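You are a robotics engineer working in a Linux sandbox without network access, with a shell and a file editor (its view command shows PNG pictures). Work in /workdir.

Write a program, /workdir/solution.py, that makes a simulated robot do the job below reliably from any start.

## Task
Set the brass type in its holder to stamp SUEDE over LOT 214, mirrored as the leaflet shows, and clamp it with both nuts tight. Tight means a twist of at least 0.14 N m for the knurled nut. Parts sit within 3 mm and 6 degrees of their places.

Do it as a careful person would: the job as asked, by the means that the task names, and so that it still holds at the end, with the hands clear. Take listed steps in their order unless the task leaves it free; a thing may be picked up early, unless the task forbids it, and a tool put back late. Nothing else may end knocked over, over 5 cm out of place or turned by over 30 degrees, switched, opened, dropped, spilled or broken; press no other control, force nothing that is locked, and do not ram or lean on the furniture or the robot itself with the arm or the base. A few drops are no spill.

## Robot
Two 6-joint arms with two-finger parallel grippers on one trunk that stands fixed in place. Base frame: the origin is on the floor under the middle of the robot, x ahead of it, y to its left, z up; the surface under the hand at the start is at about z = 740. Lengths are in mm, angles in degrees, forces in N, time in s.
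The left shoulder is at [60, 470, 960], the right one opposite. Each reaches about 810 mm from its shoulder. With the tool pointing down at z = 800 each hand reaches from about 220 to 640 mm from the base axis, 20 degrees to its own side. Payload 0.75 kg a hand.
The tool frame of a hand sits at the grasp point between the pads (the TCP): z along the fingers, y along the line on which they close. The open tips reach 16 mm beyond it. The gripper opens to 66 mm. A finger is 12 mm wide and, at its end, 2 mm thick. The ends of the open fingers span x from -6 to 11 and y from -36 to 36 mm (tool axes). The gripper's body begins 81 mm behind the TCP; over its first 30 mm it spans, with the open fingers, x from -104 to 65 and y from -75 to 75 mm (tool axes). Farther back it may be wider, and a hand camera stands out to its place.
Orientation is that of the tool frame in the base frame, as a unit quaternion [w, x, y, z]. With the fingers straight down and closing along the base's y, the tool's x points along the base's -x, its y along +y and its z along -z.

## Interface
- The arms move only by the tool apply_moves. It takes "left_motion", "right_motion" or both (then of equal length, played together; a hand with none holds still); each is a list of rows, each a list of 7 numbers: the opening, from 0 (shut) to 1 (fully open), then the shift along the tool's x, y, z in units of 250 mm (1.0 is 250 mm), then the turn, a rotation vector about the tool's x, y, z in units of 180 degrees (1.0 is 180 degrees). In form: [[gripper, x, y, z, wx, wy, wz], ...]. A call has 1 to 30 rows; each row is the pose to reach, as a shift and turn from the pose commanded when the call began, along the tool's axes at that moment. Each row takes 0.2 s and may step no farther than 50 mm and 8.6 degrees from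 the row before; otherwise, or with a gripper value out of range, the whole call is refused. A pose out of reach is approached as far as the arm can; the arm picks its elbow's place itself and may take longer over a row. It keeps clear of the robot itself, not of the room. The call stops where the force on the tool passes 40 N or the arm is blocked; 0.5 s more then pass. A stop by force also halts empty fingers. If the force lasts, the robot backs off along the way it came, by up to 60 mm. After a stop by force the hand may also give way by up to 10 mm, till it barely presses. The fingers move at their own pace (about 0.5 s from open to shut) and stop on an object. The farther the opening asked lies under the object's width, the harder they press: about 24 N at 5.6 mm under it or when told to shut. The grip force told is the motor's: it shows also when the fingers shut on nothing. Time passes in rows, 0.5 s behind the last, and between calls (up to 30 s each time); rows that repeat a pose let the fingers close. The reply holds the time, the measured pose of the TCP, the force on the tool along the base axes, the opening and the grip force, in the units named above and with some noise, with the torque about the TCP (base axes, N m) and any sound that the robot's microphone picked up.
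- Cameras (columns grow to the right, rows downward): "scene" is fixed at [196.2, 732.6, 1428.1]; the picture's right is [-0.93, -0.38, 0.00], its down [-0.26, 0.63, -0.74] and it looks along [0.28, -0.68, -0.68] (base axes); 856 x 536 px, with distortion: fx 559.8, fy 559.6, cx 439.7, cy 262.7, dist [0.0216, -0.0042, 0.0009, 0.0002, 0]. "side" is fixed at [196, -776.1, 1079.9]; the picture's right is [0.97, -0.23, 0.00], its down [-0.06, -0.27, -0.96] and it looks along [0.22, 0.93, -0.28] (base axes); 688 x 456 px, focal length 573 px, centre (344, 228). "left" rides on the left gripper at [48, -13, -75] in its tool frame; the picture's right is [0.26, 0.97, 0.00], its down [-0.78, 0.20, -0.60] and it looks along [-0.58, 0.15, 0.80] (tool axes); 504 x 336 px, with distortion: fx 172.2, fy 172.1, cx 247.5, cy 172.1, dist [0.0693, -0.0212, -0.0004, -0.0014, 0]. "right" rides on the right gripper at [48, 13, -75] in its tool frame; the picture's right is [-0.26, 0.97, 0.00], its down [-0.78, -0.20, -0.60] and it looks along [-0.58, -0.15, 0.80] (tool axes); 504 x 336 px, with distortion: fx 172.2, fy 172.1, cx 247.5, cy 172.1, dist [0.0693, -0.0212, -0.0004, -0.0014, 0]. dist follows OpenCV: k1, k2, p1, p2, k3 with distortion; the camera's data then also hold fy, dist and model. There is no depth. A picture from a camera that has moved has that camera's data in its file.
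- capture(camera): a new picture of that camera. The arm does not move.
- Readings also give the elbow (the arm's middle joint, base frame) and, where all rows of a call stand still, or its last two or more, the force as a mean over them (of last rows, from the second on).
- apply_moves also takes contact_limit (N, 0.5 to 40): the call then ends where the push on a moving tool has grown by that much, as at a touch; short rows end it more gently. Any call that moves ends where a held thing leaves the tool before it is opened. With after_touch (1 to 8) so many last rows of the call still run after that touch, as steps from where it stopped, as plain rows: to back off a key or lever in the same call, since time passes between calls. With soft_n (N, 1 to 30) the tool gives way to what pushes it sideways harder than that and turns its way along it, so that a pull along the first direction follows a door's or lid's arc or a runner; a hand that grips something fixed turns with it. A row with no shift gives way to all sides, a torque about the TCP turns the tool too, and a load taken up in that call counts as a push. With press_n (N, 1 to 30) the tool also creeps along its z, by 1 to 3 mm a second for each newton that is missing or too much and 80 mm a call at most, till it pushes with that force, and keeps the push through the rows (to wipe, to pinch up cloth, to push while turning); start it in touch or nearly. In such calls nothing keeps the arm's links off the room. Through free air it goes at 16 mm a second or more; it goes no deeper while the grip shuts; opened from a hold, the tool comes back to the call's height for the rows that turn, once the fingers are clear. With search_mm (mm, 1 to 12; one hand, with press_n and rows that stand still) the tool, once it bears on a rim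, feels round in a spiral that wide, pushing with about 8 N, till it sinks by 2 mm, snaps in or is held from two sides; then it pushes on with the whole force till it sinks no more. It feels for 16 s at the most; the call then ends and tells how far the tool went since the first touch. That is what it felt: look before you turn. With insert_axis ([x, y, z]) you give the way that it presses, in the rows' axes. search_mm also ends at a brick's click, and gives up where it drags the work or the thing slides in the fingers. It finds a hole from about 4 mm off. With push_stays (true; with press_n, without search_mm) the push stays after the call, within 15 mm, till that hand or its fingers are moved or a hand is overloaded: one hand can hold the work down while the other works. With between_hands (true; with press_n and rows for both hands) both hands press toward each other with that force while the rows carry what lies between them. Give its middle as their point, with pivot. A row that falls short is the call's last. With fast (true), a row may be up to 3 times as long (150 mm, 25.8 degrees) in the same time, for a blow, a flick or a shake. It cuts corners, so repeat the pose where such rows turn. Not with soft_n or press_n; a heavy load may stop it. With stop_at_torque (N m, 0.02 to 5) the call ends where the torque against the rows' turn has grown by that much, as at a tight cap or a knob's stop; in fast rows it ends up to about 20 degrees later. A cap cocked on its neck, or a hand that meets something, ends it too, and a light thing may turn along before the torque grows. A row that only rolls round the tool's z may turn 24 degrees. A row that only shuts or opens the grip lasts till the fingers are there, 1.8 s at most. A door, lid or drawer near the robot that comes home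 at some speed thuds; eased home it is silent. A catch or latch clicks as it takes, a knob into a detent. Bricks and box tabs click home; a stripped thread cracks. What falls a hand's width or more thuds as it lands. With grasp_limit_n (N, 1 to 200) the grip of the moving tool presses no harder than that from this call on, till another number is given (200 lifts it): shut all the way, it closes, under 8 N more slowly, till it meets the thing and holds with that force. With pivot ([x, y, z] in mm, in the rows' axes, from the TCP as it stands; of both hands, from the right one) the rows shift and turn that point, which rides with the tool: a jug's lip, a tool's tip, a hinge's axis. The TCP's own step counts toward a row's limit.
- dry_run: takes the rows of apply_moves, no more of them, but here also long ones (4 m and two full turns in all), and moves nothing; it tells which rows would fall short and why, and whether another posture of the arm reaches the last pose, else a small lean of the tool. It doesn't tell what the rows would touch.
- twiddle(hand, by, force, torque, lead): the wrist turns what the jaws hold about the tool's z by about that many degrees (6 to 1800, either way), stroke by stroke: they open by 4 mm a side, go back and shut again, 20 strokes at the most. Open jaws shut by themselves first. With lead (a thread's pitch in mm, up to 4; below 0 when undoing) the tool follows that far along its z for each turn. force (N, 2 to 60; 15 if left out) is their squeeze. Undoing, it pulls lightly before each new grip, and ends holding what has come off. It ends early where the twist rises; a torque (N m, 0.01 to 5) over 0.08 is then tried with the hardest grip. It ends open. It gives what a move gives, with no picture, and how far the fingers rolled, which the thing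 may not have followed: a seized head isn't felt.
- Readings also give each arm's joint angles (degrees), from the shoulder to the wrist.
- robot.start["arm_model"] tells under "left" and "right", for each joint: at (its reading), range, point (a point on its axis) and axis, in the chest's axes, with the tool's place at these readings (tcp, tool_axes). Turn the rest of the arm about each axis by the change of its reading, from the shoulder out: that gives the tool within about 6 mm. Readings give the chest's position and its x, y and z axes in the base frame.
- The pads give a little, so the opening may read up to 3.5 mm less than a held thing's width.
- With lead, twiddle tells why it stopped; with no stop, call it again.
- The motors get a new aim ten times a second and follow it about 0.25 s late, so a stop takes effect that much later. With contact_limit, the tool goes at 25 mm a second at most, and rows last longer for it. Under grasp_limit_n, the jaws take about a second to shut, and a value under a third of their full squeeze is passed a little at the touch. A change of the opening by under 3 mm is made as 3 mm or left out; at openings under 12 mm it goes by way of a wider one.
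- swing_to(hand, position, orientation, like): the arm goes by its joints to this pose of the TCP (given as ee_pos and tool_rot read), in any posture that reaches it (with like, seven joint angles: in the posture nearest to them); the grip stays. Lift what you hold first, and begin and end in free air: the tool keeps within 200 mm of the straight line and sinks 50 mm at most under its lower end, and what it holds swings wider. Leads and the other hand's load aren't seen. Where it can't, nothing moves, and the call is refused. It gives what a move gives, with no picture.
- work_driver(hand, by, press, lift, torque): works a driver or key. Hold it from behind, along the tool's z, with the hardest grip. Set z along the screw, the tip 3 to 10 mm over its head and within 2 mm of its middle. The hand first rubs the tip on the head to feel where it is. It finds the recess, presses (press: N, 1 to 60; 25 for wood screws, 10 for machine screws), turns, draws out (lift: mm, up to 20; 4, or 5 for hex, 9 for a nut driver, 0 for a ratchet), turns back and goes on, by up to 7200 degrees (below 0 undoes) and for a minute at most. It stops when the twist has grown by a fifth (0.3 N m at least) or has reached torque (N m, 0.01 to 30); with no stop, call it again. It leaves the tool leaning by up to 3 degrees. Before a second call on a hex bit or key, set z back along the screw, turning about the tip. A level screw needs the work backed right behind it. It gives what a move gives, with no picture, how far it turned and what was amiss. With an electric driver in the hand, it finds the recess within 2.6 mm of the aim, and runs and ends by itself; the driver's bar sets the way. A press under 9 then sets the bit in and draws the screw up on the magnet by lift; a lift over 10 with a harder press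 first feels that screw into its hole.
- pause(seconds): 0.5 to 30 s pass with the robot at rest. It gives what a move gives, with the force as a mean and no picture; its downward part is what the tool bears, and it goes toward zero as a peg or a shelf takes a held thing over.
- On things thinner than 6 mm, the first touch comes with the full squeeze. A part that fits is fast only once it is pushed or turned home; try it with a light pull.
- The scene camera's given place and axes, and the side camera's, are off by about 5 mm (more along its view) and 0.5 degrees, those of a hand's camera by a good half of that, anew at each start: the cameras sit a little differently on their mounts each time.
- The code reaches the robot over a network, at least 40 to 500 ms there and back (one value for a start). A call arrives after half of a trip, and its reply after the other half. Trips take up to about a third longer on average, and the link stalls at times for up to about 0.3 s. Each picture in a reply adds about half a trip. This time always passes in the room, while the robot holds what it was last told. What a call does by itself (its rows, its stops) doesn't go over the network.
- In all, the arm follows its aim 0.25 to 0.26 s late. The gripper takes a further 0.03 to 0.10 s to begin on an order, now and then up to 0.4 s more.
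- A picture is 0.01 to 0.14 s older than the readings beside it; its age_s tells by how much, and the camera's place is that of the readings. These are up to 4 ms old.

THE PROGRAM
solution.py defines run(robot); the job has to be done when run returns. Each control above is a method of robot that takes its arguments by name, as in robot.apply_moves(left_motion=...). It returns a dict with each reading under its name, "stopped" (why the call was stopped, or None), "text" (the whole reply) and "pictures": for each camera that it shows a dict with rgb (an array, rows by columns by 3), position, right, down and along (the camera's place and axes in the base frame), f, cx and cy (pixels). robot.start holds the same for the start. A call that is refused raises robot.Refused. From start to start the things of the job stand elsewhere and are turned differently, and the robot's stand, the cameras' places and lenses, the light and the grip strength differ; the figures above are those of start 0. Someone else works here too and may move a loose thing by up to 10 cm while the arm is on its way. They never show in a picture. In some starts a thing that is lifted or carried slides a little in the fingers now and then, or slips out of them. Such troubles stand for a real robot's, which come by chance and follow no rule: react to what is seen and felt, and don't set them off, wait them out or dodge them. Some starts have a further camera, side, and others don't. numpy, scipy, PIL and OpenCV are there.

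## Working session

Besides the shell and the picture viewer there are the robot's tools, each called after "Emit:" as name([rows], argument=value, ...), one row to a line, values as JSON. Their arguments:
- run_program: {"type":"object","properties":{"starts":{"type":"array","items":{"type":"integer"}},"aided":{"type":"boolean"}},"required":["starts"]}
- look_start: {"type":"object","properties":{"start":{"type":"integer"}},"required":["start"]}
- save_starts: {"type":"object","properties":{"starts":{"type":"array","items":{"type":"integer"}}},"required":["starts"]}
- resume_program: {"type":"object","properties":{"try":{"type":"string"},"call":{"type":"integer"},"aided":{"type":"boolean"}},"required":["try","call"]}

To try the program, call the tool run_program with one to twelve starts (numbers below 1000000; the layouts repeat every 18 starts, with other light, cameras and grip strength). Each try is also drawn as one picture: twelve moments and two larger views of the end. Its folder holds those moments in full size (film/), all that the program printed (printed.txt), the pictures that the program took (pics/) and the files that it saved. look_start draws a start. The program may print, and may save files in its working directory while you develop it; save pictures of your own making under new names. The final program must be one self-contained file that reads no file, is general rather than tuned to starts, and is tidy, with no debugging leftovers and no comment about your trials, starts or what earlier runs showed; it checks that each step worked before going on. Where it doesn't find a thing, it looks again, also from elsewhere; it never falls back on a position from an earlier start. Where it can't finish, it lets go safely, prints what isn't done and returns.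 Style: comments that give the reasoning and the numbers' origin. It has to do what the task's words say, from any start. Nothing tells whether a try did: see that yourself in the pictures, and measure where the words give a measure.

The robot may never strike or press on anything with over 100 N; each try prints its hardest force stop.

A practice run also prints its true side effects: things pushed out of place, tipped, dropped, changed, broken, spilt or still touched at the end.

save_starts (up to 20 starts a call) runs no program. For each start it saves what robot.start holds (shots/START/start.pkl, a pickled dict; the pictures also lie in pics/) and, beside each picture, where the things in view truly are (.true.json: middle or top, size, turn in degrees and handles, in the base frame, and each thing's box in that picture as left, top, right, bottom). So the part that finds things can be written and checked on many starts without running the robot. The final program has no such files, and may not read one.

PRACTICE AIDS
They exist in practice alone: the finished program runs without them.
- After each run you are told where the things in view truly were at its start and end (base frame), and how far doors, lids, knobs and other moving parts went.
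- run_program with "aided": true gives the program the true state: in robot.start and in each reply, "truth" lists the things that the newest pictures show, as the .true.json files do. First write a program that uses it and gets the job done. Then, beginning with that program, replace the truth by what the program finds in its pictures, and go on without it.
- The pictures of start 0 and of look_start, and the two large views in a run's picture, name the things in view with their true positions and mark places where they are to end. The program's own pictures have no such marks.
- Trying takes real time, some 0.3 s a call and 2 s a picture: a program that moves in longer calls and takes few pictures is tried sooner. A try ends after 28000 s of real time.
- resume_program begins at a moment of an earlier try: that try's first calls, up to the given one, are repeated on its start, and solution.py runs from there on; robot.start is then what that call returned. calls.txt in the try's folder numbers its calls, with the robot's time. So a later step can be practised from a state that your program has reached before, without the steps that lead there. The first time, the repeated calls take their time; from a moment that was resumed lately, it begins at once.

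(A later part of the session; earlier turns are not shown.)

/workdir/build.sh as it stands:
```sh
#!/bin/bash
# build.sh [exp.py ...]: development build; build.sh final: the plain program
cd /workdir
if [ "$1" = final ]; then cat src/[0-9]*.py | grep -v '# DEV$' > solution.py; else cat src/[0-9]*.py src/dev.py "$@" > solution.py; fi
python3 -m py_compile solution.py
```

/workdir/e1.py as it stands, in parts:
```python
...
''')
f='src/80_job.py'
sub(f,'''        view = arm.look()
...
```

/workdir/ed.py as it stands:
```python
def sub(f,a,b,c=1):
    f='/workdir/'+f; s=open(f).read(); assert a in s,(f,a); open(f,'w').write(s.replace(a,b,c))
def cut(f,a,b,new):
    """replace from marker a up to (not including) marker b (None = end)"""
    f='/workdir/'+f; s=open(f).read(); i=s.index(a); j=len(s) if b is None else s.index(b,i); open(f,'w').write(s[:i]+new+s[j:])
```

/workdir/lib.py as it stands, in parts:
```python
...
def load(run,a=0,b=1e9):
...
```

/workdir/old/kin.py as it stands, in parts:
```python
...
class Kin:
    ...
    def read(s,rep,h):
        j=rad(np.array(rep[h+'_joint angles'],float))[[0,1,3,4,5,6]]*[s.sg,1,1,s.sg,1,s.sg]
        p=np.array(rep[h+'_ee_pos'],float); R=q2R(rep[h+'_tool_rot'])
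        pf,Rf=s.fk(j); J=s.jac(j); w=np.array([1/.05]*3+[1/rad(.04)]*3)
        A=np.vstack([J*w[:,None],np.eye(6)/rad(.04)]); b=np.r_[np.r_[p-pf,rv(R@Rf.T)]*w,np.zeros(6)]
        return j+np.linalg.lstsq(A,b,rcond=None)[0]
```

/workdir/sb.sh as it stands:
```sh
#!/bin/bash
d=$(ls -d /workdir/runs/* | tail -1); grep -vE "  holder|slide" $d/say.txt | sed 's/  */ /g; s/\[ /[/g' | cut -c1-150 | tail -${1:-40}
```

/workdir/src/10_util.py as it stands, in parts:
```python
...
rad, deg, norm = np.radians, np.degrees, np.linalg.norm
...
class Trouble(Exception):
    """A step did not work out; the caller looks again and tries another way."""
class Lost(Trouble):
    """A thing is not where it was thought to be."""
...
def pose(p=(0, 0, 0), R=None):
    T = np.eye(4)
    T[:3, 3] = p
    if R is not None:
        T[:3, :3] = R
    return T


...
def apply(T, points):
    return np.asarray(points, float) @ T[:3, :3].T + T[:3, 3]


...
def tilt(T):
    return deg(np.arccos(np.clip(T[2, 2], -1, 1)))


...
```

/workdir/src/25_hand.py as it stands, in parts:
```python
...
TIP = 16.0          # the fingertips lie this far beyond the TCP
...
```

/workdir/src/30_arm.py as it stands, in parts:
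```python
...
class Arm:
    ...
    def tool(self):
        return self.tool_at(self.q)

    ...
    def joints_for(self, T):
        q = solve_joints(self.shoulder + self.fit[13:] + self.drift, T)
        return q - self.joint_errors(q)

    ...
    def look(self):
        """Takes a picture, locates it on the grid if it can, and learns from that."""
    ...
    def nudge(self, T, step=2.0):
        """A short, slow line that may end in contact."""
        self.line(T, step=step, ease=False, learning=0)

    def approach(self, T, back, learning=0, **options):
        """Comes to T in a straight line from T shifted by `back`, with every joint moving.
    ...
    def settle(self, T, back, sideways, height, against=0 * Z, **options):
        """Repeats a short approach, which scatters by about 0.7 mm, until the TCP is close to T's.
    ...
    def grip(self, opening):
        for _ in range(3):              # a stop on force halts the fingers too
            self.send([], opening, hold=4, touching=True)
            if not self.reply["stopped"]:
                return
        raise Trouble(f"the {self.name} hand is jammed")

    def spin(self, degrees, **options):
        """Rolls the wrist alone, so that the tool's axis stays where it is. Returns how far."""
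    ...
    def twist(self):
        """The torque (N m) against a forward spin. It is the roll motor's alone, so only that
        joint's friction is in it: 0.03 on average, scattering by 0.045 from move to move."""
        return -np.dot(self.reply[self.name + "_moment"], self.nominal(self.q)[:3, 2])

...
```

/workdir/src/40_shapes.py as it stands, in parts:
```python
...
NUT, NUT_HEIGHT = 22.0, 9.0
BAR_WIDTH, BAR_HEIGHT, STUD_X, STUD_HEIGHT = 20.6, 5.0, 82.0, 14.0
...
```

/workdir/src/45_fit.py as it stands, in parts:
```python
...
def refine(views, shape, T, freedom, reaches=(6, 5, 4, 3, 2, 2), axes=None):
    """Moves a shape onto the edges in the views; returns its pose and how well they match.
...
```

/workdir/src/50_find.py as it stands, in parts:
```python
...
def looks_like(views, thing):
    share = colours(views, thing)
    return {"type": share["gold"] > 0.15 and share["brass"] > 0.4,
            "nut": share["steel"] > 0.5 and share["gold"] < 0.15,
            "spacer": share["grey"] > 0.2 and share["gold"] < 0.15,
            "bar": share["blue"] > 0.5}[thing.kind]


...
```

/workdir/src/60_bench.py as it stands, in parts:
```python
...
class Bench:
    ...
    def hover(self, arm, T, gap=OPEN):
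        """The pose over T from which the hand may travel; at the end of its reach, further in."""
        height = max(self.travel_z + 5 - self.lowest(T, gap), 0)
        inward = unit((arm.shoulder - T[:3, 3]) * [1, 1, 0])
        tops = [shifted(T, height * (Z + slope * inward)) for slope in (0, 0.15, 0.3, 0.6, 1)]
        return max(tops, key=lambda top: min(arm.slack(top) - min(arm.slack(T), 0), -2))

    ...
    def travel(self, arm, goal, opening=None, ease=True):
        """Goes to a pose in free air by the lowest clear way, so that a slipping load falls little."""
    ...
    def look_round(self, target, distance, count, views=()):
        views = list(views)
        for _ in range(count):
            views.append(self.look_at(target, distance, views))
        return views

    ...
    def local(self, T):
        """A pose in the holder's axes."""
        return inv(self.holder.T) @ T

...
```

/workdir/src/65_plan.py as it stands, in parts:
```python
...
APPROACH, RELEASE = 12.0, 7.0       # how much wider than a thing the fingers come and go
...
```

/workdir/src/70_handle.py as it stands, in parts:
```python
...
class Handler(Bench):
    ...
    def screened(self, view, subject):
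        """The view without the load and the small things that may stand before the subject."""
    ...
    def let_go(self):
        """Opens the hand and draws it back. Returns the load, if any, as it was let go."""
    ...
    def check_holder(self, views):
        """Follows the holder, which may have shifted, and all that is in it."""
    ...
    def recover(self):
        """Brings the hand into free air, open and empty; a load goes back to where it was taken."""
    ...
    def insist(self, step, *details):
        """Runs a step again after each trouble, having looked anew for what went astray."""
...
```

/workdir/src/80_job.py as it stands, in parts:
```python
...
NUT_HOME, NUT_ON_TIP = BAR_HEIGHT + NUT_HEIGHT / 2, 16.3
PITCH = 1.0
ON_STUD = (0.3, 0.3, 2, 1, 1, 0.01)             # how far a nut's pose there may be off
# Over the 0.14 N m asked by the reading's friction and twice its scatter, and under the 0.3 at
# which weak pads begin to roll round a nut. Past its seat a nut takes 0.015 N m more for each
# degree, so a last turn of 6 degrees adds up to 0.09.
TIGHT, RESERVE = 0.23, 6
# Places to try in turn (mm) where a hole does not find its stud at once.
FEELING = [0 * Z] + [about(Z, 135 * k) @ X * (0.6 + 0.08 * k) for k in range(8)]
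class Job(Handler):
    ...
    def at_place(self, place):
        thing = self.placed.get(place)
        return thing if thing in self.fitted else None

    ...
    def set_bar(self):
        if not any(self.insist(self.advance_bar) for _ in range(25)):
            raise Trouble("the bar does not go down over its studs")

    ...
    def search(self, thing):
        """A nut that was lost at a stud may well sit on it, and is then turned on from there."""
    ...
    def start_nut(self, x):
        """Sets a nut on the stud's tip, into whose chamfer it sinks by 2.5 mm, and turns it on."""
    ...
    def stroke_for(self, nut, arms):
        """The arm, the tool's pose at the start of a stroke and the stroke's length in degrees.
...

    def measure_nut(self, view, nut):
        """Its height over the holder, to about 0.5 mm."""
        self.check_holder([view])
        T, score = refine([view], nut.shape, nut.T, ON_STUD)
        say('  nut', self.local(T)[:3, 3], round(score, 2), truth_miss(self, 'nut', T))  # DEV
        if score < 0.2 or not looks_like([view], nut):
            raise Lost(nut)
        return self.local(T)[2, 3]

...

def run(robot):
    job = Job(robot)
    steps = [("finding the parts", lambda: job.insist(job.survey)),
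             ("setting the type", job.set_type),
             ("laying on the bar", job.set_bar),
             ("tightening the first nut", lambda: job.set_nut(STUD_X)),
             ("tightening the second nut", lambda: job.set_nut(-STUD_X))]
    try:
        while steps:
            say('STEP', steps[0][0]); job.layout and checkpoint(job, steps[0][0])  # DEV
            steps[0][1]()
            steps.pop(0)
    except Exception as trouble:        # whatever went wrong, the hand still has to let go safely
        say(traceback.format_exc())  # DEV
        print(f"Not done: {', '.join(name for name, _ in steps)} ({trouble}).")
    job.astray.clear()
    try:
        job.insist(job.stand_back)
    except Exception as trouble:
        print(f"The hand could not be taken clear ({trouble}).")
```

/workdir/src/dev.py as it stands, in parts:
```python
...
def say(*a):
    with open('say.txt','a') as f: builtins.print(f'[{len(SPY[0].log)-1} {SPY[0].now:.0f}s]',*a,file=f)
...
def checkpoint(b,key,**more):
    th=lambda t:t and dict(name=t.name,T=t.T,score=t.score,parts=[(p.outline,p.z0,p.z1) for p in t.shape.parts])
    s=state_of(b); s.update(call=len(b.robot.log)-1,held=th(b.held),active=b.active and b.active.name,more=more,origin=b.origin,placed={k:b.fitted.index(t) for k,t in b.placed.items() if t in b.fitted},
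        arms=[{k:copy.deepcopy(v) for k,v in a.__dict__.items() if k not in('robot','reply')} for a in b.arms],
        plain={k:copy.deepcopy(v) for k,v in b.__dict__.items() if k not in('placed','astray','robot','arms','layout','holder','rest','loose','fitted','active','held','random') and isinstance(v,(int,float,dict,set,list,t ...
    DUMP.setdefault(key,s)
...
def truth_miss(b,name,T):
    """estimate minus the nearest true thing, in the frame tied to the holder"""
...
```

```bash
cd /workdir && cat ed.py && cat > e16a.py <<'E'
exec(open('ed.py').read())
f='src/80_job.py'; s=open(f).read()
a=s.index('    def measure_nut(self, view, nut):'); b=s.index('def run(robot):')
new='''    def measure_nut(self, views, nut):
        """Its height over the holder: to 0.5 mm from three sides, to 1.5 from the hand over it."""
        self.check_holder(views)
        views = [self.screened(view, nut) for view in views]
        T, score = refine(views, nut.shape, nut.T, ON_STUD)
        say('  nut', len(views), self.local(T)[:3, 3], round(score, 2), truth_miss(self, 'nut', T))  # DEV
        if score < 0.2 or not looks_like(views, nut):
            raise Lost(nut)
        return self.local(T)[2, 3]

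    def gap_under_nut(self, x):
        self.let_go()
        nut = self.at_place(x)
        return self.measure_nut(self.look_round(nut.at, 110, 3), nut) - NUT_HOME if nut else np.inf

    def tighten(self, arm, stroke):
        """Turns in small steps. Returns how far, and whether it has met the twist of a tight nut.

        Leaning pads also rub up and down the nut, which reads as up to 0.01 N m for each degree
        of lean; so they have to show a higher twist, over more steps.
        """
        lean = 180 - tilt(arm.tool)
        count = min(3 + int(lean / 3), 10)
        twists, turned = [0] * count, 0
        while turned < stroke:
            step = 2 if twists[-1] > 0.1 else 7
            turned += step
            try:
                arm.spin(step)
            except Trouble:
                say('  twists off', np.array(twists[-12:]), arm.gap, turned)  # DEV
                if max(twists[-count:]) < 0.2:
                    raise
                self.recover()          # the pads may come off a nut this tight
                return turned, True
            twists.append(arm.twist)
            if np.mean(twists[-count:]) > TIGHT + 0.002 * lean:
                say('  twists', np.array(twists[-12:]), arm.gap, turned)  # DEV
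                return turned, True
        say('  twists', round(np.mean(twists[count:]), 2), round(max(twists), 2), arm.gap)  # DEV
        return turned, False

    def turn_nut(self, x, careful):
        """One stroke. Returns its length in degrees, and whether it ended on a high twist."""
        if not self.at_place(x):
            self.start_nut(x)
        nut = self.at_place(x)
        arm, start, stroke = self.stroke_for(nut, self.arms)
        if arm is self.active and norm((arm.tool - start)[:3, 3]) < 9 and arm.tool[:3, 2] @ start[:3, 2] > 0.998:
            arm.nudge(arm.tool @ pose(-5 * Z), 3)
            arm.spin(deg(arm.joints_for(start) - arm.q)[5])
        else:
            self.let_go()
            self.travel(arm, self.hover(arm, start @ pose(-20 * Z)), NUT + RELEASE + 1)
            self.check_holder([arm.look()])
            arm.approach(self.stroke_for(nut, [arm])[1] @ pose(-4 * Z), -16 * start[:3, 2], learning=0.5)
        # Flush with the stud's tip, a nut looks too high; the turns so far tell better.
        height = min(self.measure_nut([arm.look()], nut), self.local(nut.T)[2, 3] + 0.2)
        nut.T = self.holder.T @ pose([x, 0, max(height, NUT_HOME)])
        _, start, stroke = self.stroke_for(nut, [arm])
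        arm.settle(start, -5 * start[:3, 2], 0.8, 1.0, hold=6)
        arm.grip(0)
        say('  stroke', arm.name, 'lean', round(180 - tilt(arm.tool)), stroke, 'gap', arm.gap, apply(self.local(arm.tool), TIP * Z) - x * X, arm.reply[arm.name + '_grip_force'])  # DEV
        if not NUT - 4.5 < arm.gap < NUT + 1:
            raise Trouble("the fingers missed the nut")
        # Quickly while it is surely off the bar, then feeling for the twist.
        quick = 0 if careful else np.clip((height - NUT_HOME - 0.9) / PITCH * 360, 0, stroke)
        if quick > 0:
            quick = arm.spin(quick, stop_at_torque=0.2, touching=True)
        slow, hard = self.tighten(arm, stroke - quick)
        arm.grip(NUT + RELEASE + 1)
        nut.T = self.holder.T @ pose([x, 0, max(height - (quick + slow) / 360 * PITCH, NUT_HOME)])
        return quick + slow, hard

    def set_nut(self, x):
        """Pads a little off the nut's middle may meet a high twist by chance. So the next grip has
        to meet it again at once, which also draws the nut up by a last 0.07 N m.

        Weak pads may instead roll round a seated nut. That too takes over 0.2 N m, and it is
        certain once they have gone round three times with the nut down on the bar.
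        """
        total = seated = met = 0
        while total < 2.5 * 360 * (NUT_ON_TIP - NUT_HOME) / PITCH:
            turned, hard = self.insist(self.turn_nut, x, met > 0)
            total += turned
            met = hard * (1 + met * (turned < 45))      # grips in a row that have met the twist
            seated = (seated + turned) * (self.local(self.placed[x].T)[2, 3] < NUT_HOME + 0.1)
            say('  met', met, round(turned), round(seated))  # DEV
            # The more grips agree, the more of a gap is put down to the pictures' error.
            if (met > 1 or seated > 1080) and self.insist(self.gap_under_nut, x) < 0.2 + 0.4 * max(met, 2):
                return
            if met > 3:
                raise Trouble("a nut binds before it meets the bar")
        raise Trouble("a nut does not get tight")


'''
s=s[:a]+new+s[b:]
old=s[s.index('# Over the 0.14 N m asked'):s.index('# Places to try in turn')]
s=s.replace(old,'''# Over the 0.14 N m asked by the reading's friction and twice its scatter, and under the 0.3 at
# which weak pads begin to roll round a nut.
TIGHT = 0.23
''')
open(f,'w').write(s)
E
python3 e16a.py && grep -n "contextlib" src/*.py; grep -n "def look_round" -A32 src/60_bench.py
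```

```text
def sub(f,a,b,c=1):
    f='/workdir/'+f; s=open(f).read(); assert a in s,(f,a); open(f,'w').write(s.replace(a,b,c))
def cut(f,a,b,new):
    """replace from marker a up to (not including) marker b (None = end)"""
    f='/workdir/'+f; s=open(f).read(); i=s.index(a); j=len(s) if b is None else s.index(b,i); open(f,'w').write(s[:i]+new+s[j:])
src/10_util.py:9:import contextlib
190:    def look_round(self, target, distance, count, views=()):
191-        views = list(views)
192-        for _ in range(count):
193-            views.append(self.look_at(target, distance, views))
194-        return views
195-
196-    def mat_middle(self):
197-        """Roughly where the mat lies sideways, from the first pictures."""
198-        ys = []
199-        for arm in self.arms:
200-            view = View(self.robot.start["pictures"][arm.name], arm.gains)
201-            pixels = np.argwhere(view.classes["mat"])[::20, ::-1]
202-            if len(pixels):
203-                rays = unit(view.rays(pixels)) @ view.T[:3, :3].T
204-                rays = rays[rays[:, 2] < -0.4]
205-                ys.extend(view.eye[1] + rays[:, 1] * (MAT_Z - view.eye[2]) / rays[:, 2])
206-        return np.percentile(ys, [1, 99]).mean() if ys else 0.0
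207-
208-    def sweep(self, arm, middle):
209-        """Pictures of an arm's half of the mat; the turns of the wrist also calibrate the arm."""
210-        self.use(arm)
211-        views = []
212-        for x, out, z, spin, lean in ((340, 330, 890, 0, 0), (390, 300, 880, 25, 25), (420, 250, 870, 100, 0),
213-                                      (350, 190, 880, -20, 0), (400, 150, 890, -35, 25), (330, 40, 880, 20, 0),
214-                                      (400, 30, 900, 0, 25), (410, 140, 870, -90, 10), (420, 320, 870, -140, 0)):
215-            T = pose([x, middle + arm.side * out, z], about(Z, spin * arm.side) @ about(Y, -lean) @ DOWN)
216-            for _ in range(14):
217-                if arm.slack(T) > 1:
218-                    arm.swing(arm.joints_for(T), OPEN, ease=False)
219-                    views.append(arm.look())
220-                    break
221-                T = shifted(T, 15 * unit((arm.shoulder - T[:3, 3]) * [1, 1, 0]))
222-        if len(arm.sightings) < 4:
```

```bash
cd /workdir && cat > e16b.py <<'E'
exec(open('ed.py').read())
sub('src/10_util.py','import contextlib\n','')
cut('src/80_job.py','        total = seated = met = 0\n','def run(robot):','''        total = seated = met = 0
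        while total < 2.5 * 360 * (NUT_ON_TIP - NUT_HOME) / PITCH and met < 8:
            turned, hard = self.insist(self.turn_nut, x, met > 0)
            total += turned
            met = hard * (1 + met * (turned < 45))      # grips in a row that have met the twist
            seated = (seated + turned) * (self.local(self.placed[x].T)[2, 3] < NUT_HOME + 0.1)
            say('  met', met, round(turned), round(seated))  # DEV
            # When many grips agree, more of a gap is put down to the pictures' error.
            if (met > 1 or seated > 1080) and self.insist(self.gap_under_nut, x) < (1.8 if met > 3 else 1.0):
                return
        raise Trouble("a nut does not come tight on the bar")


''')
E
python3 e16b.py && cat > exp46.py <<'E'
def main(spy):
    b=Job(spy); b.insist(b.survey)
    try:
        b.set_bar()
        for x in (STUD_X,-STUD_X): say('STEP nut'); checkpoint(b,f'nut{x}'); b.set_nut(x)
    finally: b.astray.clear(); b.insist(b.stand_back)
E
./build.sh exp46.py
```

```text
(no output)
```

Emit:
run_program(starts=[1007,1013,1014,1011,1020,1016], aided=true)

```text
start 1007: the program ran to its end; ended at 1847 s after 868 calls; force stops 0; side effects: none; picture: runs/082_start1007/film.png
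truly, at the start (base frame, mm): type holder middle [501.0, 83.0, 759.0], turned 92.0 degrees; brass type middle [421.0, -212.0, 753.0], turned -98.0 degrees; brass type middle [623.0, 258.0, 756.0], turned -142.0 degrees; brass type middle [444.0, -150.0, 753.0], turned -114.0 degrees; brass type middle [422.0, 343.0, 753.0], turned 55.0 degrees; brass type middle [530.0, 373.0, 763.0], turned 89.0 degrees; brass type middle [581.0, -44.0, 753.0], turned 170.0 degrees; brass type middle [388.0, 58.0, 753.0], turned 156.0 degrees; brass type middle [416.0, -73.0, 753.0], turned -92.0 degrees; spacer block middle [567.0, 433.0, 760.0], turned -104.0 degrees; brass type middle [579.0, 94.0, 753.0], turned -14.0 degrees; brass type middle [485.0, -56.0, 753.0], turned 88.0 degrees; brass type middle [594.0, -283.0, 763.0], turned 156.0 degrees; clamp bar middle [657.0, 73.0, 758.0], turned -93.0 degrees; knurled nut middle [712.0, 344.0, 744.0], turned -157.0 degrees; knurled nut middle [402.0, -154.0, 744.0], turned 98.0 degrees
truly, at the end (base frame, mm): type holder middle [497.0, 83.0, 759.0], turned 90.0 degrees; brass type middle [421.0, -212.0, 753.0], turned -98.0 degrees; brass type middle [623.0, 258.0, 756.0], turned -142.0 degrees; brass type middle [444.0, -150.0, 753.0], turned -114.0 degrees; brass type middle [422.0, 343.0, 753.0], turned 55.0 degrees; brass type middle [530.0, 373.0, 763.0], turned 89.0 degrees; brass type middle [581.0, -44.0, 753.0], turned 170.0 degrees; brass type middle [388.0, 58.0, 753.0], turned 156.0 degrees; brass type middle [416.0, -73.0, 753.0], turned -92.0 degrees; spacer block middle [567.0, 433.0, 760.0], turned -104.0 degrees; brass type middle [579.0, 94.0, 753.0], turned -14.0 degrees; brass type middle [485.0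, -56.0, 753.0], turned 88.0 degrees; brass type middle [594.0, -283.0, 763.0], turned 156.0 degrees; clamp bar middle [494.0, 83.0, 767.0], turned -90.0 degrees; knurled nut middle [494.0, 165.0, 774.0], turned -99.0 degrees; knurled nut middle [494.0, 1.0, 774.0], turned -49.0 degrees
  return _methods._mean(a, axis=axis, dtype=dtype,
  ret = ret.dtype.type(ret / rcount)

start 1013: the program ran to its end; ended at 1171 s after 570 calls; force stops 0; side effects: none; picture: runs/082_start1013/film.png
truly, at the start (base frame, mm): type holder middle [490.0, 15.0, 759.0], turned -89.0 degrees; brass type middle [356.0, -193.0, 753.0], turned 36.0 degrees; brass type middle [382.0, 117.0, 753.0], turned -136.0 degrees; brass type middle [487.0, -373.0, 750.0], turned 158.0 degrees; brass type middle [646.0, 319.0, 753.0], turned 124.0 degrees; brass type middle [335.0, 186.0, 753.0], turned 106.0 degrees; brass type middle [442.0, -176.0, 763.0], turned 153.0 degrees; brass type middle [452.0, 196.0, 763.0], turned -104.0 degrees; brass type middle [363.0, 71.0, 753.0], turned -174.0 degrees; spacer block middle [439.0, 357.0, 760.0], turned -102.0 degrees; brass type middle [361.0, 321.0, 753.0], turned -54.0 degrees; brass type middle [605.0, -229.0, 753.0], turned 36.0 degrees; brass type middle [417.0, -35.0, 753.0], turned 153.0 degrees; clamp bar middle [591.0, 34.0, 758.0], turned -84.0 degrees; knurled nut middle [603.0, 242.0, 744.0], turned 145.0 degrees; knurled nut middle [580.0, -165.0, 744.0], turned 101.0 degrees
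truly, at the end (base frame, mm): type holder middle [490.0, 15.0, 759.0], turned -89.0 degrees; brass type middle [356.0, -193.0, 753.0], turned 36.0 degrees; brass type middle [382.0, 117.0, 753.0], turned -136.0 degrees; brass type middle [487.0, -373.0, 750.0], turned 158.0 degrees; brass type middle [646.0, 319.0, 753.0], turned 124.0 degrees; brass type middle [335.0, 186.0, 753.0], turned 106.0 degrees; brass type middle [442.0, -176.0, 763.0], turned 153.0 degrees; brass type middle [452.0, 196.0, 763.0], turned -104.0 degrees; brass type middle [363.0, 71.0, 753.0], turned -174.0 degrees; spacer block middle [439.0, 357.0, 760.0], turned -102.0 degrees; brass type middle [361.0, 321.0, 753.0], turned -54.0 degrees; brass type middle [605.0, -229.0, 753.0], turned 36.0 degrees; brass type middle [417.0, -35.0, 753.0], turned 153.0 degrees; clamp bar middle [493.0, 16.0, 767.0], turned -90.0 degrees; knurled nut middle [494.0, -67.0, 774.0], turned 43.0 degrees; knurled nut middle [493.0, 97.0, 774.0], turned -116.0 degrees
  return _methods._mean(a, axis=axis, dtype=dtype,
  ret = ret.dtype.type(ret / rcount)

start 1014: the program ran to its end; ended at 1407 s after 673 calls; force stops 0; side effects: none; picture: runs/082_start1014/film.png
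truly, at the start (base frame, mm): type holder middle [456.0, 72.0, 759.0], turned -93.0 degrees; brass type middle [387.0, -168.0, 750.0], turned 172.0 degrees; brass type middle [576.0, 215.0, 753.0], turned -82.0 degrees; brass type middle [337.0, 18.0, 753.0], turned 2.0 degrees; brass type middle [355.0, 282.0, 753.0], turned -43.0 degrees; brass type middle [351.0, 124.0, 753.0], turned 61.0 degrees; brass type middle [538.0, 70.0, 753.0], turned -154.0 degrees; brass type middle [348.0, 221.0, 753.0], turned 113.0 degrees; brass type middle [618.0, -189.0, 753.0], turned 23.0 degrees; spacer block middle [629.0, 410.0, 750.0], turned -42.0 degrees; brass type middle [624.0, 268.0, 753.0], turned 122.0 degrees; brass type middle [568.0, -176.0, 753.0], turned -49.0 degrees; brass type middle [346.0, -253.0, 753.0], turned -66.0 degrees; clamp bar middle [604.0, 57.0, 758.0], turned -94.0 degrees; knurled nut middle [452.0, 211.0, 750.0], turned -166.0 degrees; knurled nut middle [598.0, -121.0, 744.0], turned 124.0 degrees
truly, at the end (base frame, mm): type holder middle [456.0, 72.0, 759.0], turned -93.0 degrees; brass type middle [387.0, -168.0, 750.0], turned 172.0 degrees; brass type middle [576.0, 215.0, 753.0], turned -82.0 degrees; brass type middle [337.0, 18.0, 753.0], turned 2.0 degrees; brass type middle [355.0, 282.0, 753.0], turned -43.0 degrees; brass type middle [351.0, 124.0, 753.0], turned 61.0 degrees; brass type middle [538.0, 70.0, 753.0], turned -154.0 degrees; brass type middle [348.0, 221.0, 753.0], turned 113.0 degrees; brass type middle [618.0, -189.0, 753.0], turned 23.0 degrees; spacer block middle [629.0, 410.0, 750.0], turned -42.0 degrees; brass type middle [624.0, 268.0, 753.0], turned 122.0 degrees; brass type middle [568.0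, -176.0, 753.0], turned -49.0 degrees; brass type middle [346.0, -253.0, 753.0], turned -66.0 degrees; clamp bar middle [460.0, 72.0, 767.0], turned -93.0 degrees; knurled nut middle [463.0, 154.0, 774.0], turned 145.0 degrees; knurled nut middle [455.0, -10.0, 774.0], turned 174.0 degrees
  return _methods._mean(a, axis=axis, dtype=dtype,
  ret = ret.dtype.type(ret / rcount)

start 1011: the program ran to its end; ended at 1008 s after 469 calls; force stops 0; side effects: none; picture: runs/082_start1011/film.png
truly, at the start (base frame, mm): type holder middle [487.0, 6.0, 759.0], turned -83.0 degrees; brass type middle [538.0, -233.0, 763.0], turned 113.0 degrees; brass type middle [349.0, 344.0, 753.0], turned -76.0 degrees; brass type middle [335.0, -152.0, 753.0], turned 3.0 degrees; brass type middle [695.0, 227.0, 753.0], turned -82.0 degrees; brass type middle [673.0, 279.0, 753.0], turned -70.0 degrees; brass type middle [346.0, -218.0, 753.0], turned -136.0 degrees; brass type middle [363.0, 210.0, 753.0], turned -173.0 degrees; brass type middle [391.0, 51.0, 753.0], turned -100.0 degrees; spacer block middle [581.0, 303.0, 750.0], turned 161.0 degrees; brass type middle [365.0, -52.0, 753.0], turned -79.0 degrees; brass type middle [373.0, -136.0, 753.0], turned -99.0 degrees; brass type middle [404.0, 123.0, 753.0], turned -90.0 degrees; clamp bar middle [600.0, 58.0, 758.0], turned -98.0 degrees; knurled nut middle [455.0, 320.0, 754.0], turned -2.0 degrees; knurled nut middle [362.0, -269.0, 744.0], turned 53.0 degrees
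truly, at the end (base frame, mm): type holder middle [487.0, 6.0, 759.0], turned -83.0 degrees; brass type middle [538.0, -233.0, 763.0], turned 113.0 degrees; brass type middle [349.0, 344.0, 753.0], turned -76.0 degrees; brass type middle [335.0, -152.0, 753.0], turned 3.0 degrees; brass type middle [695.0, 227.0, 753.0], turned -82.0 degrees; brass type middle [673.0, 279.0, 753.0], turned -70.0 degrees; brass type middle [346.0, -218.0, 753.0], turned -136.0 degrees; brass type middle [363.0, 210.0, 753.0], turned -173.0 degrees; brass type middle [391.0, 51.0, 753.0], turned -100.0 degrees; spacer block middle [581.0, 303.0, 750.0], turned 161.0 degrees; brass type middle [365.0, -52.0, 753.0], turned -79.0 degrees; brass type middle [373.0, -136.0, 753.0], turned -99.0 degrees; brass type middle [404.0, 123.0, 753.0], turned -90.0 degrees; clamp bar middle [490.0, 7.0, 767.0], turned -83.0 degrees; knurled nut middle [480.0, 88.0, 774.0], turned 177.0 degrees; knurled nut middle [501.0, -75.0, 774.0], turned 83.0 degrees
  return _methods._mean(a, axis=axis, dtype=dtype,
  ret = ret.dtype.type(ret / rcount)

start 1020: the program ran to its end; ended at 1441 s after 818 calls; force stops 0; side effects: none; picture: runs/082_start1020/film.png
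truly, at the start (base frame, mm): type holder middle [478.0, 115.0, 759.0], turned -91.0 degrees; brass type middle [570.0, -53.0, 753.0], turned 106.0 degrees; brass type middle [401.0, 173.0, 753.0], turned -55.0 degrees; brass type middle [617.0, -50.0, 753.0], turned 33.0 degrees; brass type middle [625.0, 367.0, 753.0], turned 16.0 degrees; brass type middle [636.0, 417.0, 753.0], turned 53.0 degrees; brass type middle [338.0, -191.0, 753.0], turned -35.0 degrees; brass type middle [595.0, 287.0, 753.0], turned 126.0 degrees; brass type middle [357.0, -46.0, 753.0], turned 103.0 degrees; spacer block middle [396.0, 35.0, 750.0], turned -100.0 degrees; brass type middle [388.0, 231.0, 753.0], turned 24.0 degrees; brass type middle [547.0, -71.0, 746.0], turned -64.0 degrees; brass type middle [372.0, 114.0, 753.0], turned -107.0 degrees; clamp bar middle [569.0, 121.0, 758.0], turned -84.0 degrees; knurled nut middle [450.0, 359.0, 754.0], turned -66.0 degrees; knurled nut middle [574.0, -109.0, 744.0], turned 144.0 degrees
truly, at the end (base frame, mm): type holder middle [478.0, 115.0, 759.0], turned -91.0 degrees; brass type middle [570.0, -53.0, 753.0], turned 106.0 degrees; brass type middle [401.0, 173.0, 753.0], turned -55.0 degrees; brass type middle [617.0, -50.0, 753.0], turned 33.0 degrees; brass type middle [625.0, 367.0, 753.0], turned 16.0 degrees; brass type middle [636.0, 417.0, 753.0], turned 53.0 degrees; brass type middle [338.0, -191.0, 753.0], turned -35.0 degrees; brass type middle [595.0, 287.0, 753.0], turned 126.0 degrees; brass type middle [357.0, -46.0, 753.0], turned 103.0 degrees; spacer block middle [396.0, 35.0, 750.0], turned -100.0 degrees; brass type middle [388.0, 231.0, 753.0], turned 24.0 degrees; brass type middle [547.0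, -71.0, 746.0], turned -64.0 degrees; brass type middle [372.0, 114.0, 753.0], turned -107.0 degrees; clamp bar middle [481.0, 116.0, 767.0], turned -91.0 degrees; knurled nut middle [482.0, 197.0, 774.0], turned 148.0 degrees; knurled nut middle [479.0, 33.0, 774.0], turned 89.0 degrees
  return _methods._mean(a, axis=axis, dtype=dtype,
  ret = ret.dtype.type(ret / rcount)

start 1016: the program ran to its end; ended at 849 s after 505 calls; force stops 0; side effects: none; picture: runs/082_start1016/film.png
truly, at the start (base frame, mm): type holder middle [390.0, 48.0, 759.0], turned 1.0 degrees; brass type middle [616.0, -196.0, 753.0], turned 2.0 degrees; brass type middle [317.0, 451.0, 753.0], turned 171.0 degrees; brass type middle [295.0, 164.0, 753.0], turned 12.0 degrees; brass type middle [546.0, 303.0, 753.0], turned 44.0 degrees; brass type middle [306.0, 319.0, 753.0], turned -174.0 degrees; brass type middle [379.0, -230.0, 763.0], turned 109.0 degrees; brass type middle [444.0, 430.0, 753.0], turned -161.0 degrees; brass type middle [385.0, -75.0, 763.0], turned -135.0 degrees; spacer block middle [357.0, 227.0, 744.0], turned 143.0 degrees; brass type middle [306.0, 209.0, 753.0], turned 140.0 degrees; brass type middle [471.0, -43.0, 753.0], turned 126.0 degrees; brass type middle [466.0, -122.0, 753.0], turned 93.0 degrees; clamp bar middle [541.0, 89.0, 758.0], turned -95.0 degrees; knurled nut middle [351.0, 124.0, 744.0], turned 165.0 degrees; knurled nut middle [560.0, -224.0, 744.0], turned 68.0 degrees
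truly, at the end (base frame, mm): type holder middle [390.0, 48.0, 759.0], turned 1.0 degrees; brass type middle [616.0, -196.0, 753.0], turned 2.0 degrees; brass type middle [317.0, 451.0, 753.0], turned 171.0 degrees; brass type middle [295.0, 164.0, 753.0], turned 12.0 degrees; brass type middle [531.0, 236.0, 753.0], turned 44.0 degrees; brass type middle [306.0, 319.0, 753.0], turned -174.0 degrees; brass type middle [379.0, -230.0, 763.0], turned 109.0 degrees; brass type middle [444.0, 430.0, 753.0], turned -161.0 degrees; brass type middle [385.0, -75.0, 763.0], turned -135.0 degrees; spacer block middle [357.0, 227.0, 744.0], turned 143.0 degrees; brass type middle [306.0, 209.0, 753.0], turned 140.0 degrees; brass type middle [471.0, -43.0, 753.0], turned 126.0 degrees; brass type middle [466.0, -122.0, 753.0], turned 93.0 degrees; clamp bar middle [390.0, 50.0, 767.0], turned -179.0 degrees; knurled nut middle [472.0, 52.0, 774.0], turned -92.0 degrees; knurled nut middle [308.0, 50.0, 774.0], turned 78.0 degrees
  return _methods._mean(a, axis=axis, dtype=dtype,
  ret = ret.dtype.type(ret / rcount)
```

```bash
cd /workdir; for s in 1007 1013 1014 1011 1020 1016; do echo "== $s"; grep -E "STEP nut|twists \[|twists off|  met [1-9]|  nut 3|TROUBLE" runs/082_start$s/say.txt | sed 's/  */ /g; s/\[ /[/g' | cut -c1-140; grep stroke runs/082_start$s/say.txt | tail -1 | sed 's/  */ /g'; done
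```

```text
== 1007
[160 475s] STEP nut
[330 800s] twists [0.06 0.05 0.02 0.01 0.01 0.03 0.03 0.15 0.18 0.22 0.23 0.25] 19.4 292
[331 803s] met 1 292 292
[343 824s] twists [0. 0. 0. 0.17 -0.02 0.1 0.17 0.24 0.3 ] 19.4 22
[344 827s] met 2 22 314
[351 843s] nut 3 [82.04 -0.12 9.47] 0.46 true[0.54 -0.52 -1.28] yaw 9 tilt 0/0
[351 843s] STEP nut
[844 1796s] twists [0.11 0.17 0.12 0.17 0.16 0.19 0.21 0.36 0.37 0.28 0.33 0.35] 19.6 40
[845 1798s] met 1 40 130
[856 1815s] twists [0. 0. 0. 0. 0. 0. 0.26 0.29 0.33 0.41 0.44 0.45] 19.8 17
[857 1818s] met 2 17 147
[865 1837s] nut 3 [-81.92 -0.03 9.53] 0.49 true[1.15 -0.06 -1.3 ] yaw -41 tilt 0/0
[850 1807s] stroke right lean 18 44 gap 19.8 [-1.85 -0.99 11.37] 32.4
== 1013
[107 262s] TROUBLE the left arm was stopped: stopped in row 5 (left hand): the held thing left the tool; the commanded pose is now the measu
[158 400s] STEP nut
[388 786s] twists [0.13 0.09 0.07 0.06 0.07 0.15 0.13 0.15 0.26 0.22 0.23 0.27] 19.6 263
[389 788s] met 1 263 583
[403 820s] twists [0. 0. 0. 0. 0.34 0.44 0.43] 20.0 11
[404 822s] met 2 11 594
[411 838s] nut 3 [81.98 0.11 9.62] 0.44 true[1.09 0.63 -0.91] yaw 48 tilt 0/0
[411 838s] STEP nut
[543 1126s] twists [0.06 0.08 0.09 0.05 0.11 0.14 0.17 0.16 0.16 0.23 0.23 0.24] 19.3 93
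[544 1127s] met 1 250 0
[559 1148s] twists [0. 0. 0. 0.17 0.16 0.14 0.17 0.1 -0. 0.28 0.25 0.33] 19.3 33
[560 1150s] met 2 33 0
[567 1164s] nut 3 [-81.91 -0.11 9.53] 0.47 true[-0.03 0.31 -1.32] yaw 27 tilt 0/0
[550 1139s] stroke left lean 0 320 gap 20.7 [-0.15 -0.09 6.46] 32.9
== 1014
[114 298s] TROUBLE the left arm was stopped: stopped in row 7 (left hand): the held thing left the tool; the commanded pose is now the measu
[132 336s] STEP nut
[419 868s] twists [0. 0. 0. 0. 0.04 0.06 0.19 0.26 0.21 0.25 0.3 0.39] 19.7 31
[420 869s] met 1 31 205
[434 891s] twists [0. 0. 0. 0. 0.17 0.07 0.07 -0.02 0.35 0.34 0.4 0.42] 19.7 36
[435 893s] met 2 36 241
[444 914s] nut 3 [82.34 -0.24 9.86] 0.52 true[-0.31 -0.01 -0.83] yaw -87 tilt 0/0
[444 914s] STEP nut
[446 920s] TROUBLE the nut is not where it was expected
[487 1028s] TROUBLE the left arm was stopped: stopped in row 1 (left hand): the held thing left the tool; the commanded pose is now the meas
[513 1090s] TROUBLE the nut does not sit well in the fingers
[651 1358s] twists [0.15 0.1 0.13 0.1 0.09 0.11 0.16 0.16 0.2 0.21 0.26 0.22] 19.4 176
[652 1360s] met 1 183 0
[661 1374s] twists [0. 0. 0. 0.37 0.3 0.28] 19.7 11
[662 1376s] met 2 11 0
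[670 1397s] nut 3 [-82.15 -0.13 9.99] 0.6 true[0.29 -0.46 -0.83] yaw -58 tilt 0/180
[658 1371s] stroke left lean 0 320 gap 19.4 [0.42 0.81 6.91] 28.8
== 1011
[128 340s] STEP nut
[320 696s] twists [0.09 0.08 0.03 0.01 0.04 0.08 0.11 0.17 0.19 0.24 0.27 0.31] 19.6 274
[321 698s] met 1 274 274
[330 714s] twists [0. 0. 0. 0.25 0.33 0.35] 19.4 11
[331 716s] met 2 11 285
[339 736s] nut 3 [82.14 -0. 9.33] 0.53 true[0.05 0.26 -1.03] yaw 14 tilt 0/0
[339 736s] STEP nut
[449 964s] twists [0.07 0.08 0.1 0.04 0.12 0.12 0.11 0.16 0.17 0.22 0.23 0.3 ] 19.4 100
[450 966s] met 1 272 0
[458 981s] twists [0. 0. 0. 0.38 0.37] 19.4 9
[459 983s] met 2 9 0
[466 999s] nut 3 [-82.16 0.15 8.93] 0.51 true[-0.12 0.15 -1.84] yaw -80 tilt 0/0
[456 978s] stroke left lean 0 320 gap 19.4 [ 0.01 -0.2 7.64] 32.4
== 1020
[187 454s] STEP nut
[573 1041s] twists [0. 0. 0. 0. 0. 0.16 0.05 0.2 0.29 0.32 0.34 0.41] 19.6 24
[574 1043s] met 1 24 512
[586 1060s] twists [0. 0. 0. 0. 0. 0. 0.07 0.01 0.22 0.38 0.43 0.4 ] 19.6 27
[587 1062s] met 2 27 539
[595 1078s] nut 3 [82.3 0.01 9.4 ] 0.45 true[1.05 0.4 -0.98] yaw 0 tilt 1/0
[595 1078s] STEP nut
[797 1400s] twists [0.12 0. -0. 0.09 0.07 0.2 0.19 0.13 0.24 0.18 0.27 0.32] 19.2 179
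[798 1402s] met 1 179 179
[807 1418s] twists [0. 0. 0. 0.37 0.44] 19.6 9
[808 1419s] met 2 9 188
[815 1433s] nut 3 [-82.04 -0.12 9.32] 0.45 true[0.38 0.23 -1.41] yaw -59 tilt 0/0
[805 1416s] stroke left lean 0 320 gap 19.5 [0.11 0.01 6.35] 32.9
== 1016
[111 250s] STEP nut
[254 477s] twists [0.03 0.08 0.06 0.05 0.03 0.12 0.22 0.2 0.16 0.27 0.32 0.35] 19.6 271
[255 479s] met 1 271 271
[264 492s] twists [0. 0. 0. 0. 0.33 0.37 0.35] 19.5 11
[265 494s] met 2 11 282
[272 508s] nut 3 [81.99 -0.21 9.45] 0.57 true[-0.27 -0.2 -0.89] yaw -87 tilt 1/0
[272 508s] STEP nut
[480 795s] twists [0.07 0.05 0.1 0.14 0.11 0.09 0.19 0.21 0.25 0.19 0.25 0.27] 19.3 261
[481 797s] met 1 261 581
[492 817s] twists [0. 0. 0. 0.35 0.23 0.21] 20.8 11
[493 818s] met 2 11 592
[502 842s] nut 3 [-81.88 -0.08 8.93] 0.53 true[0.17 0. -1.26] yaw -77 tilt 0/0
[489 814s] stroke right lean 0 320 gap 20.3 [-0.2 0.71 6.75] 32.6
```

```bash
cd /workdir && python3 - <<'E'
import pickle,glob,collections,re
for f in sorted(glob.glob('runs/082*/log.pkl')):
    log=pickle.load(open(f,'rb'))['log']
    keys=collections.Counter(k for l in log for k in l[2] if 'sound' in k or 'hear' in k)
    snd=[(i,m[0]) for i,l in enumerate(log) for m in [re.search(r'(?i).{0,30}(crack|thud|click|sound).{0,40}',l[2].get('text',''))] if m]
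    print(f,keys,snd[:4])
E
sed -i "s/round(np.mean(twists\[count:\]), 2), round(max(twists), 2), arm.gap)  # DEV/round(np.mean(twists[count:] or [0]), 2), round(max(twists), 2), arm.gap)  # DEV/" src/80_job.py
./build.sh final && python3 lint.py; awk 'length>120' solution.py | wc -l; grep -n "DEV\|say(" solution.py | head; wc -l solution.py; cp solution.py old/final_e.py; cp -r src old/src_ctx16e
```

```text
runs/082_start1007/log.pkl Counter() []
runs/082_start1011/log.pkl Counter() []
runs/082_start1013/log.pkl Counter() []
runs/082_start1014/log.pkl Counter() []
runs/082_start1016/log.pkl Counter() []
runs/082_start1020/log.pkl Counter() []
attrs set()
0
2545 solution.py
```

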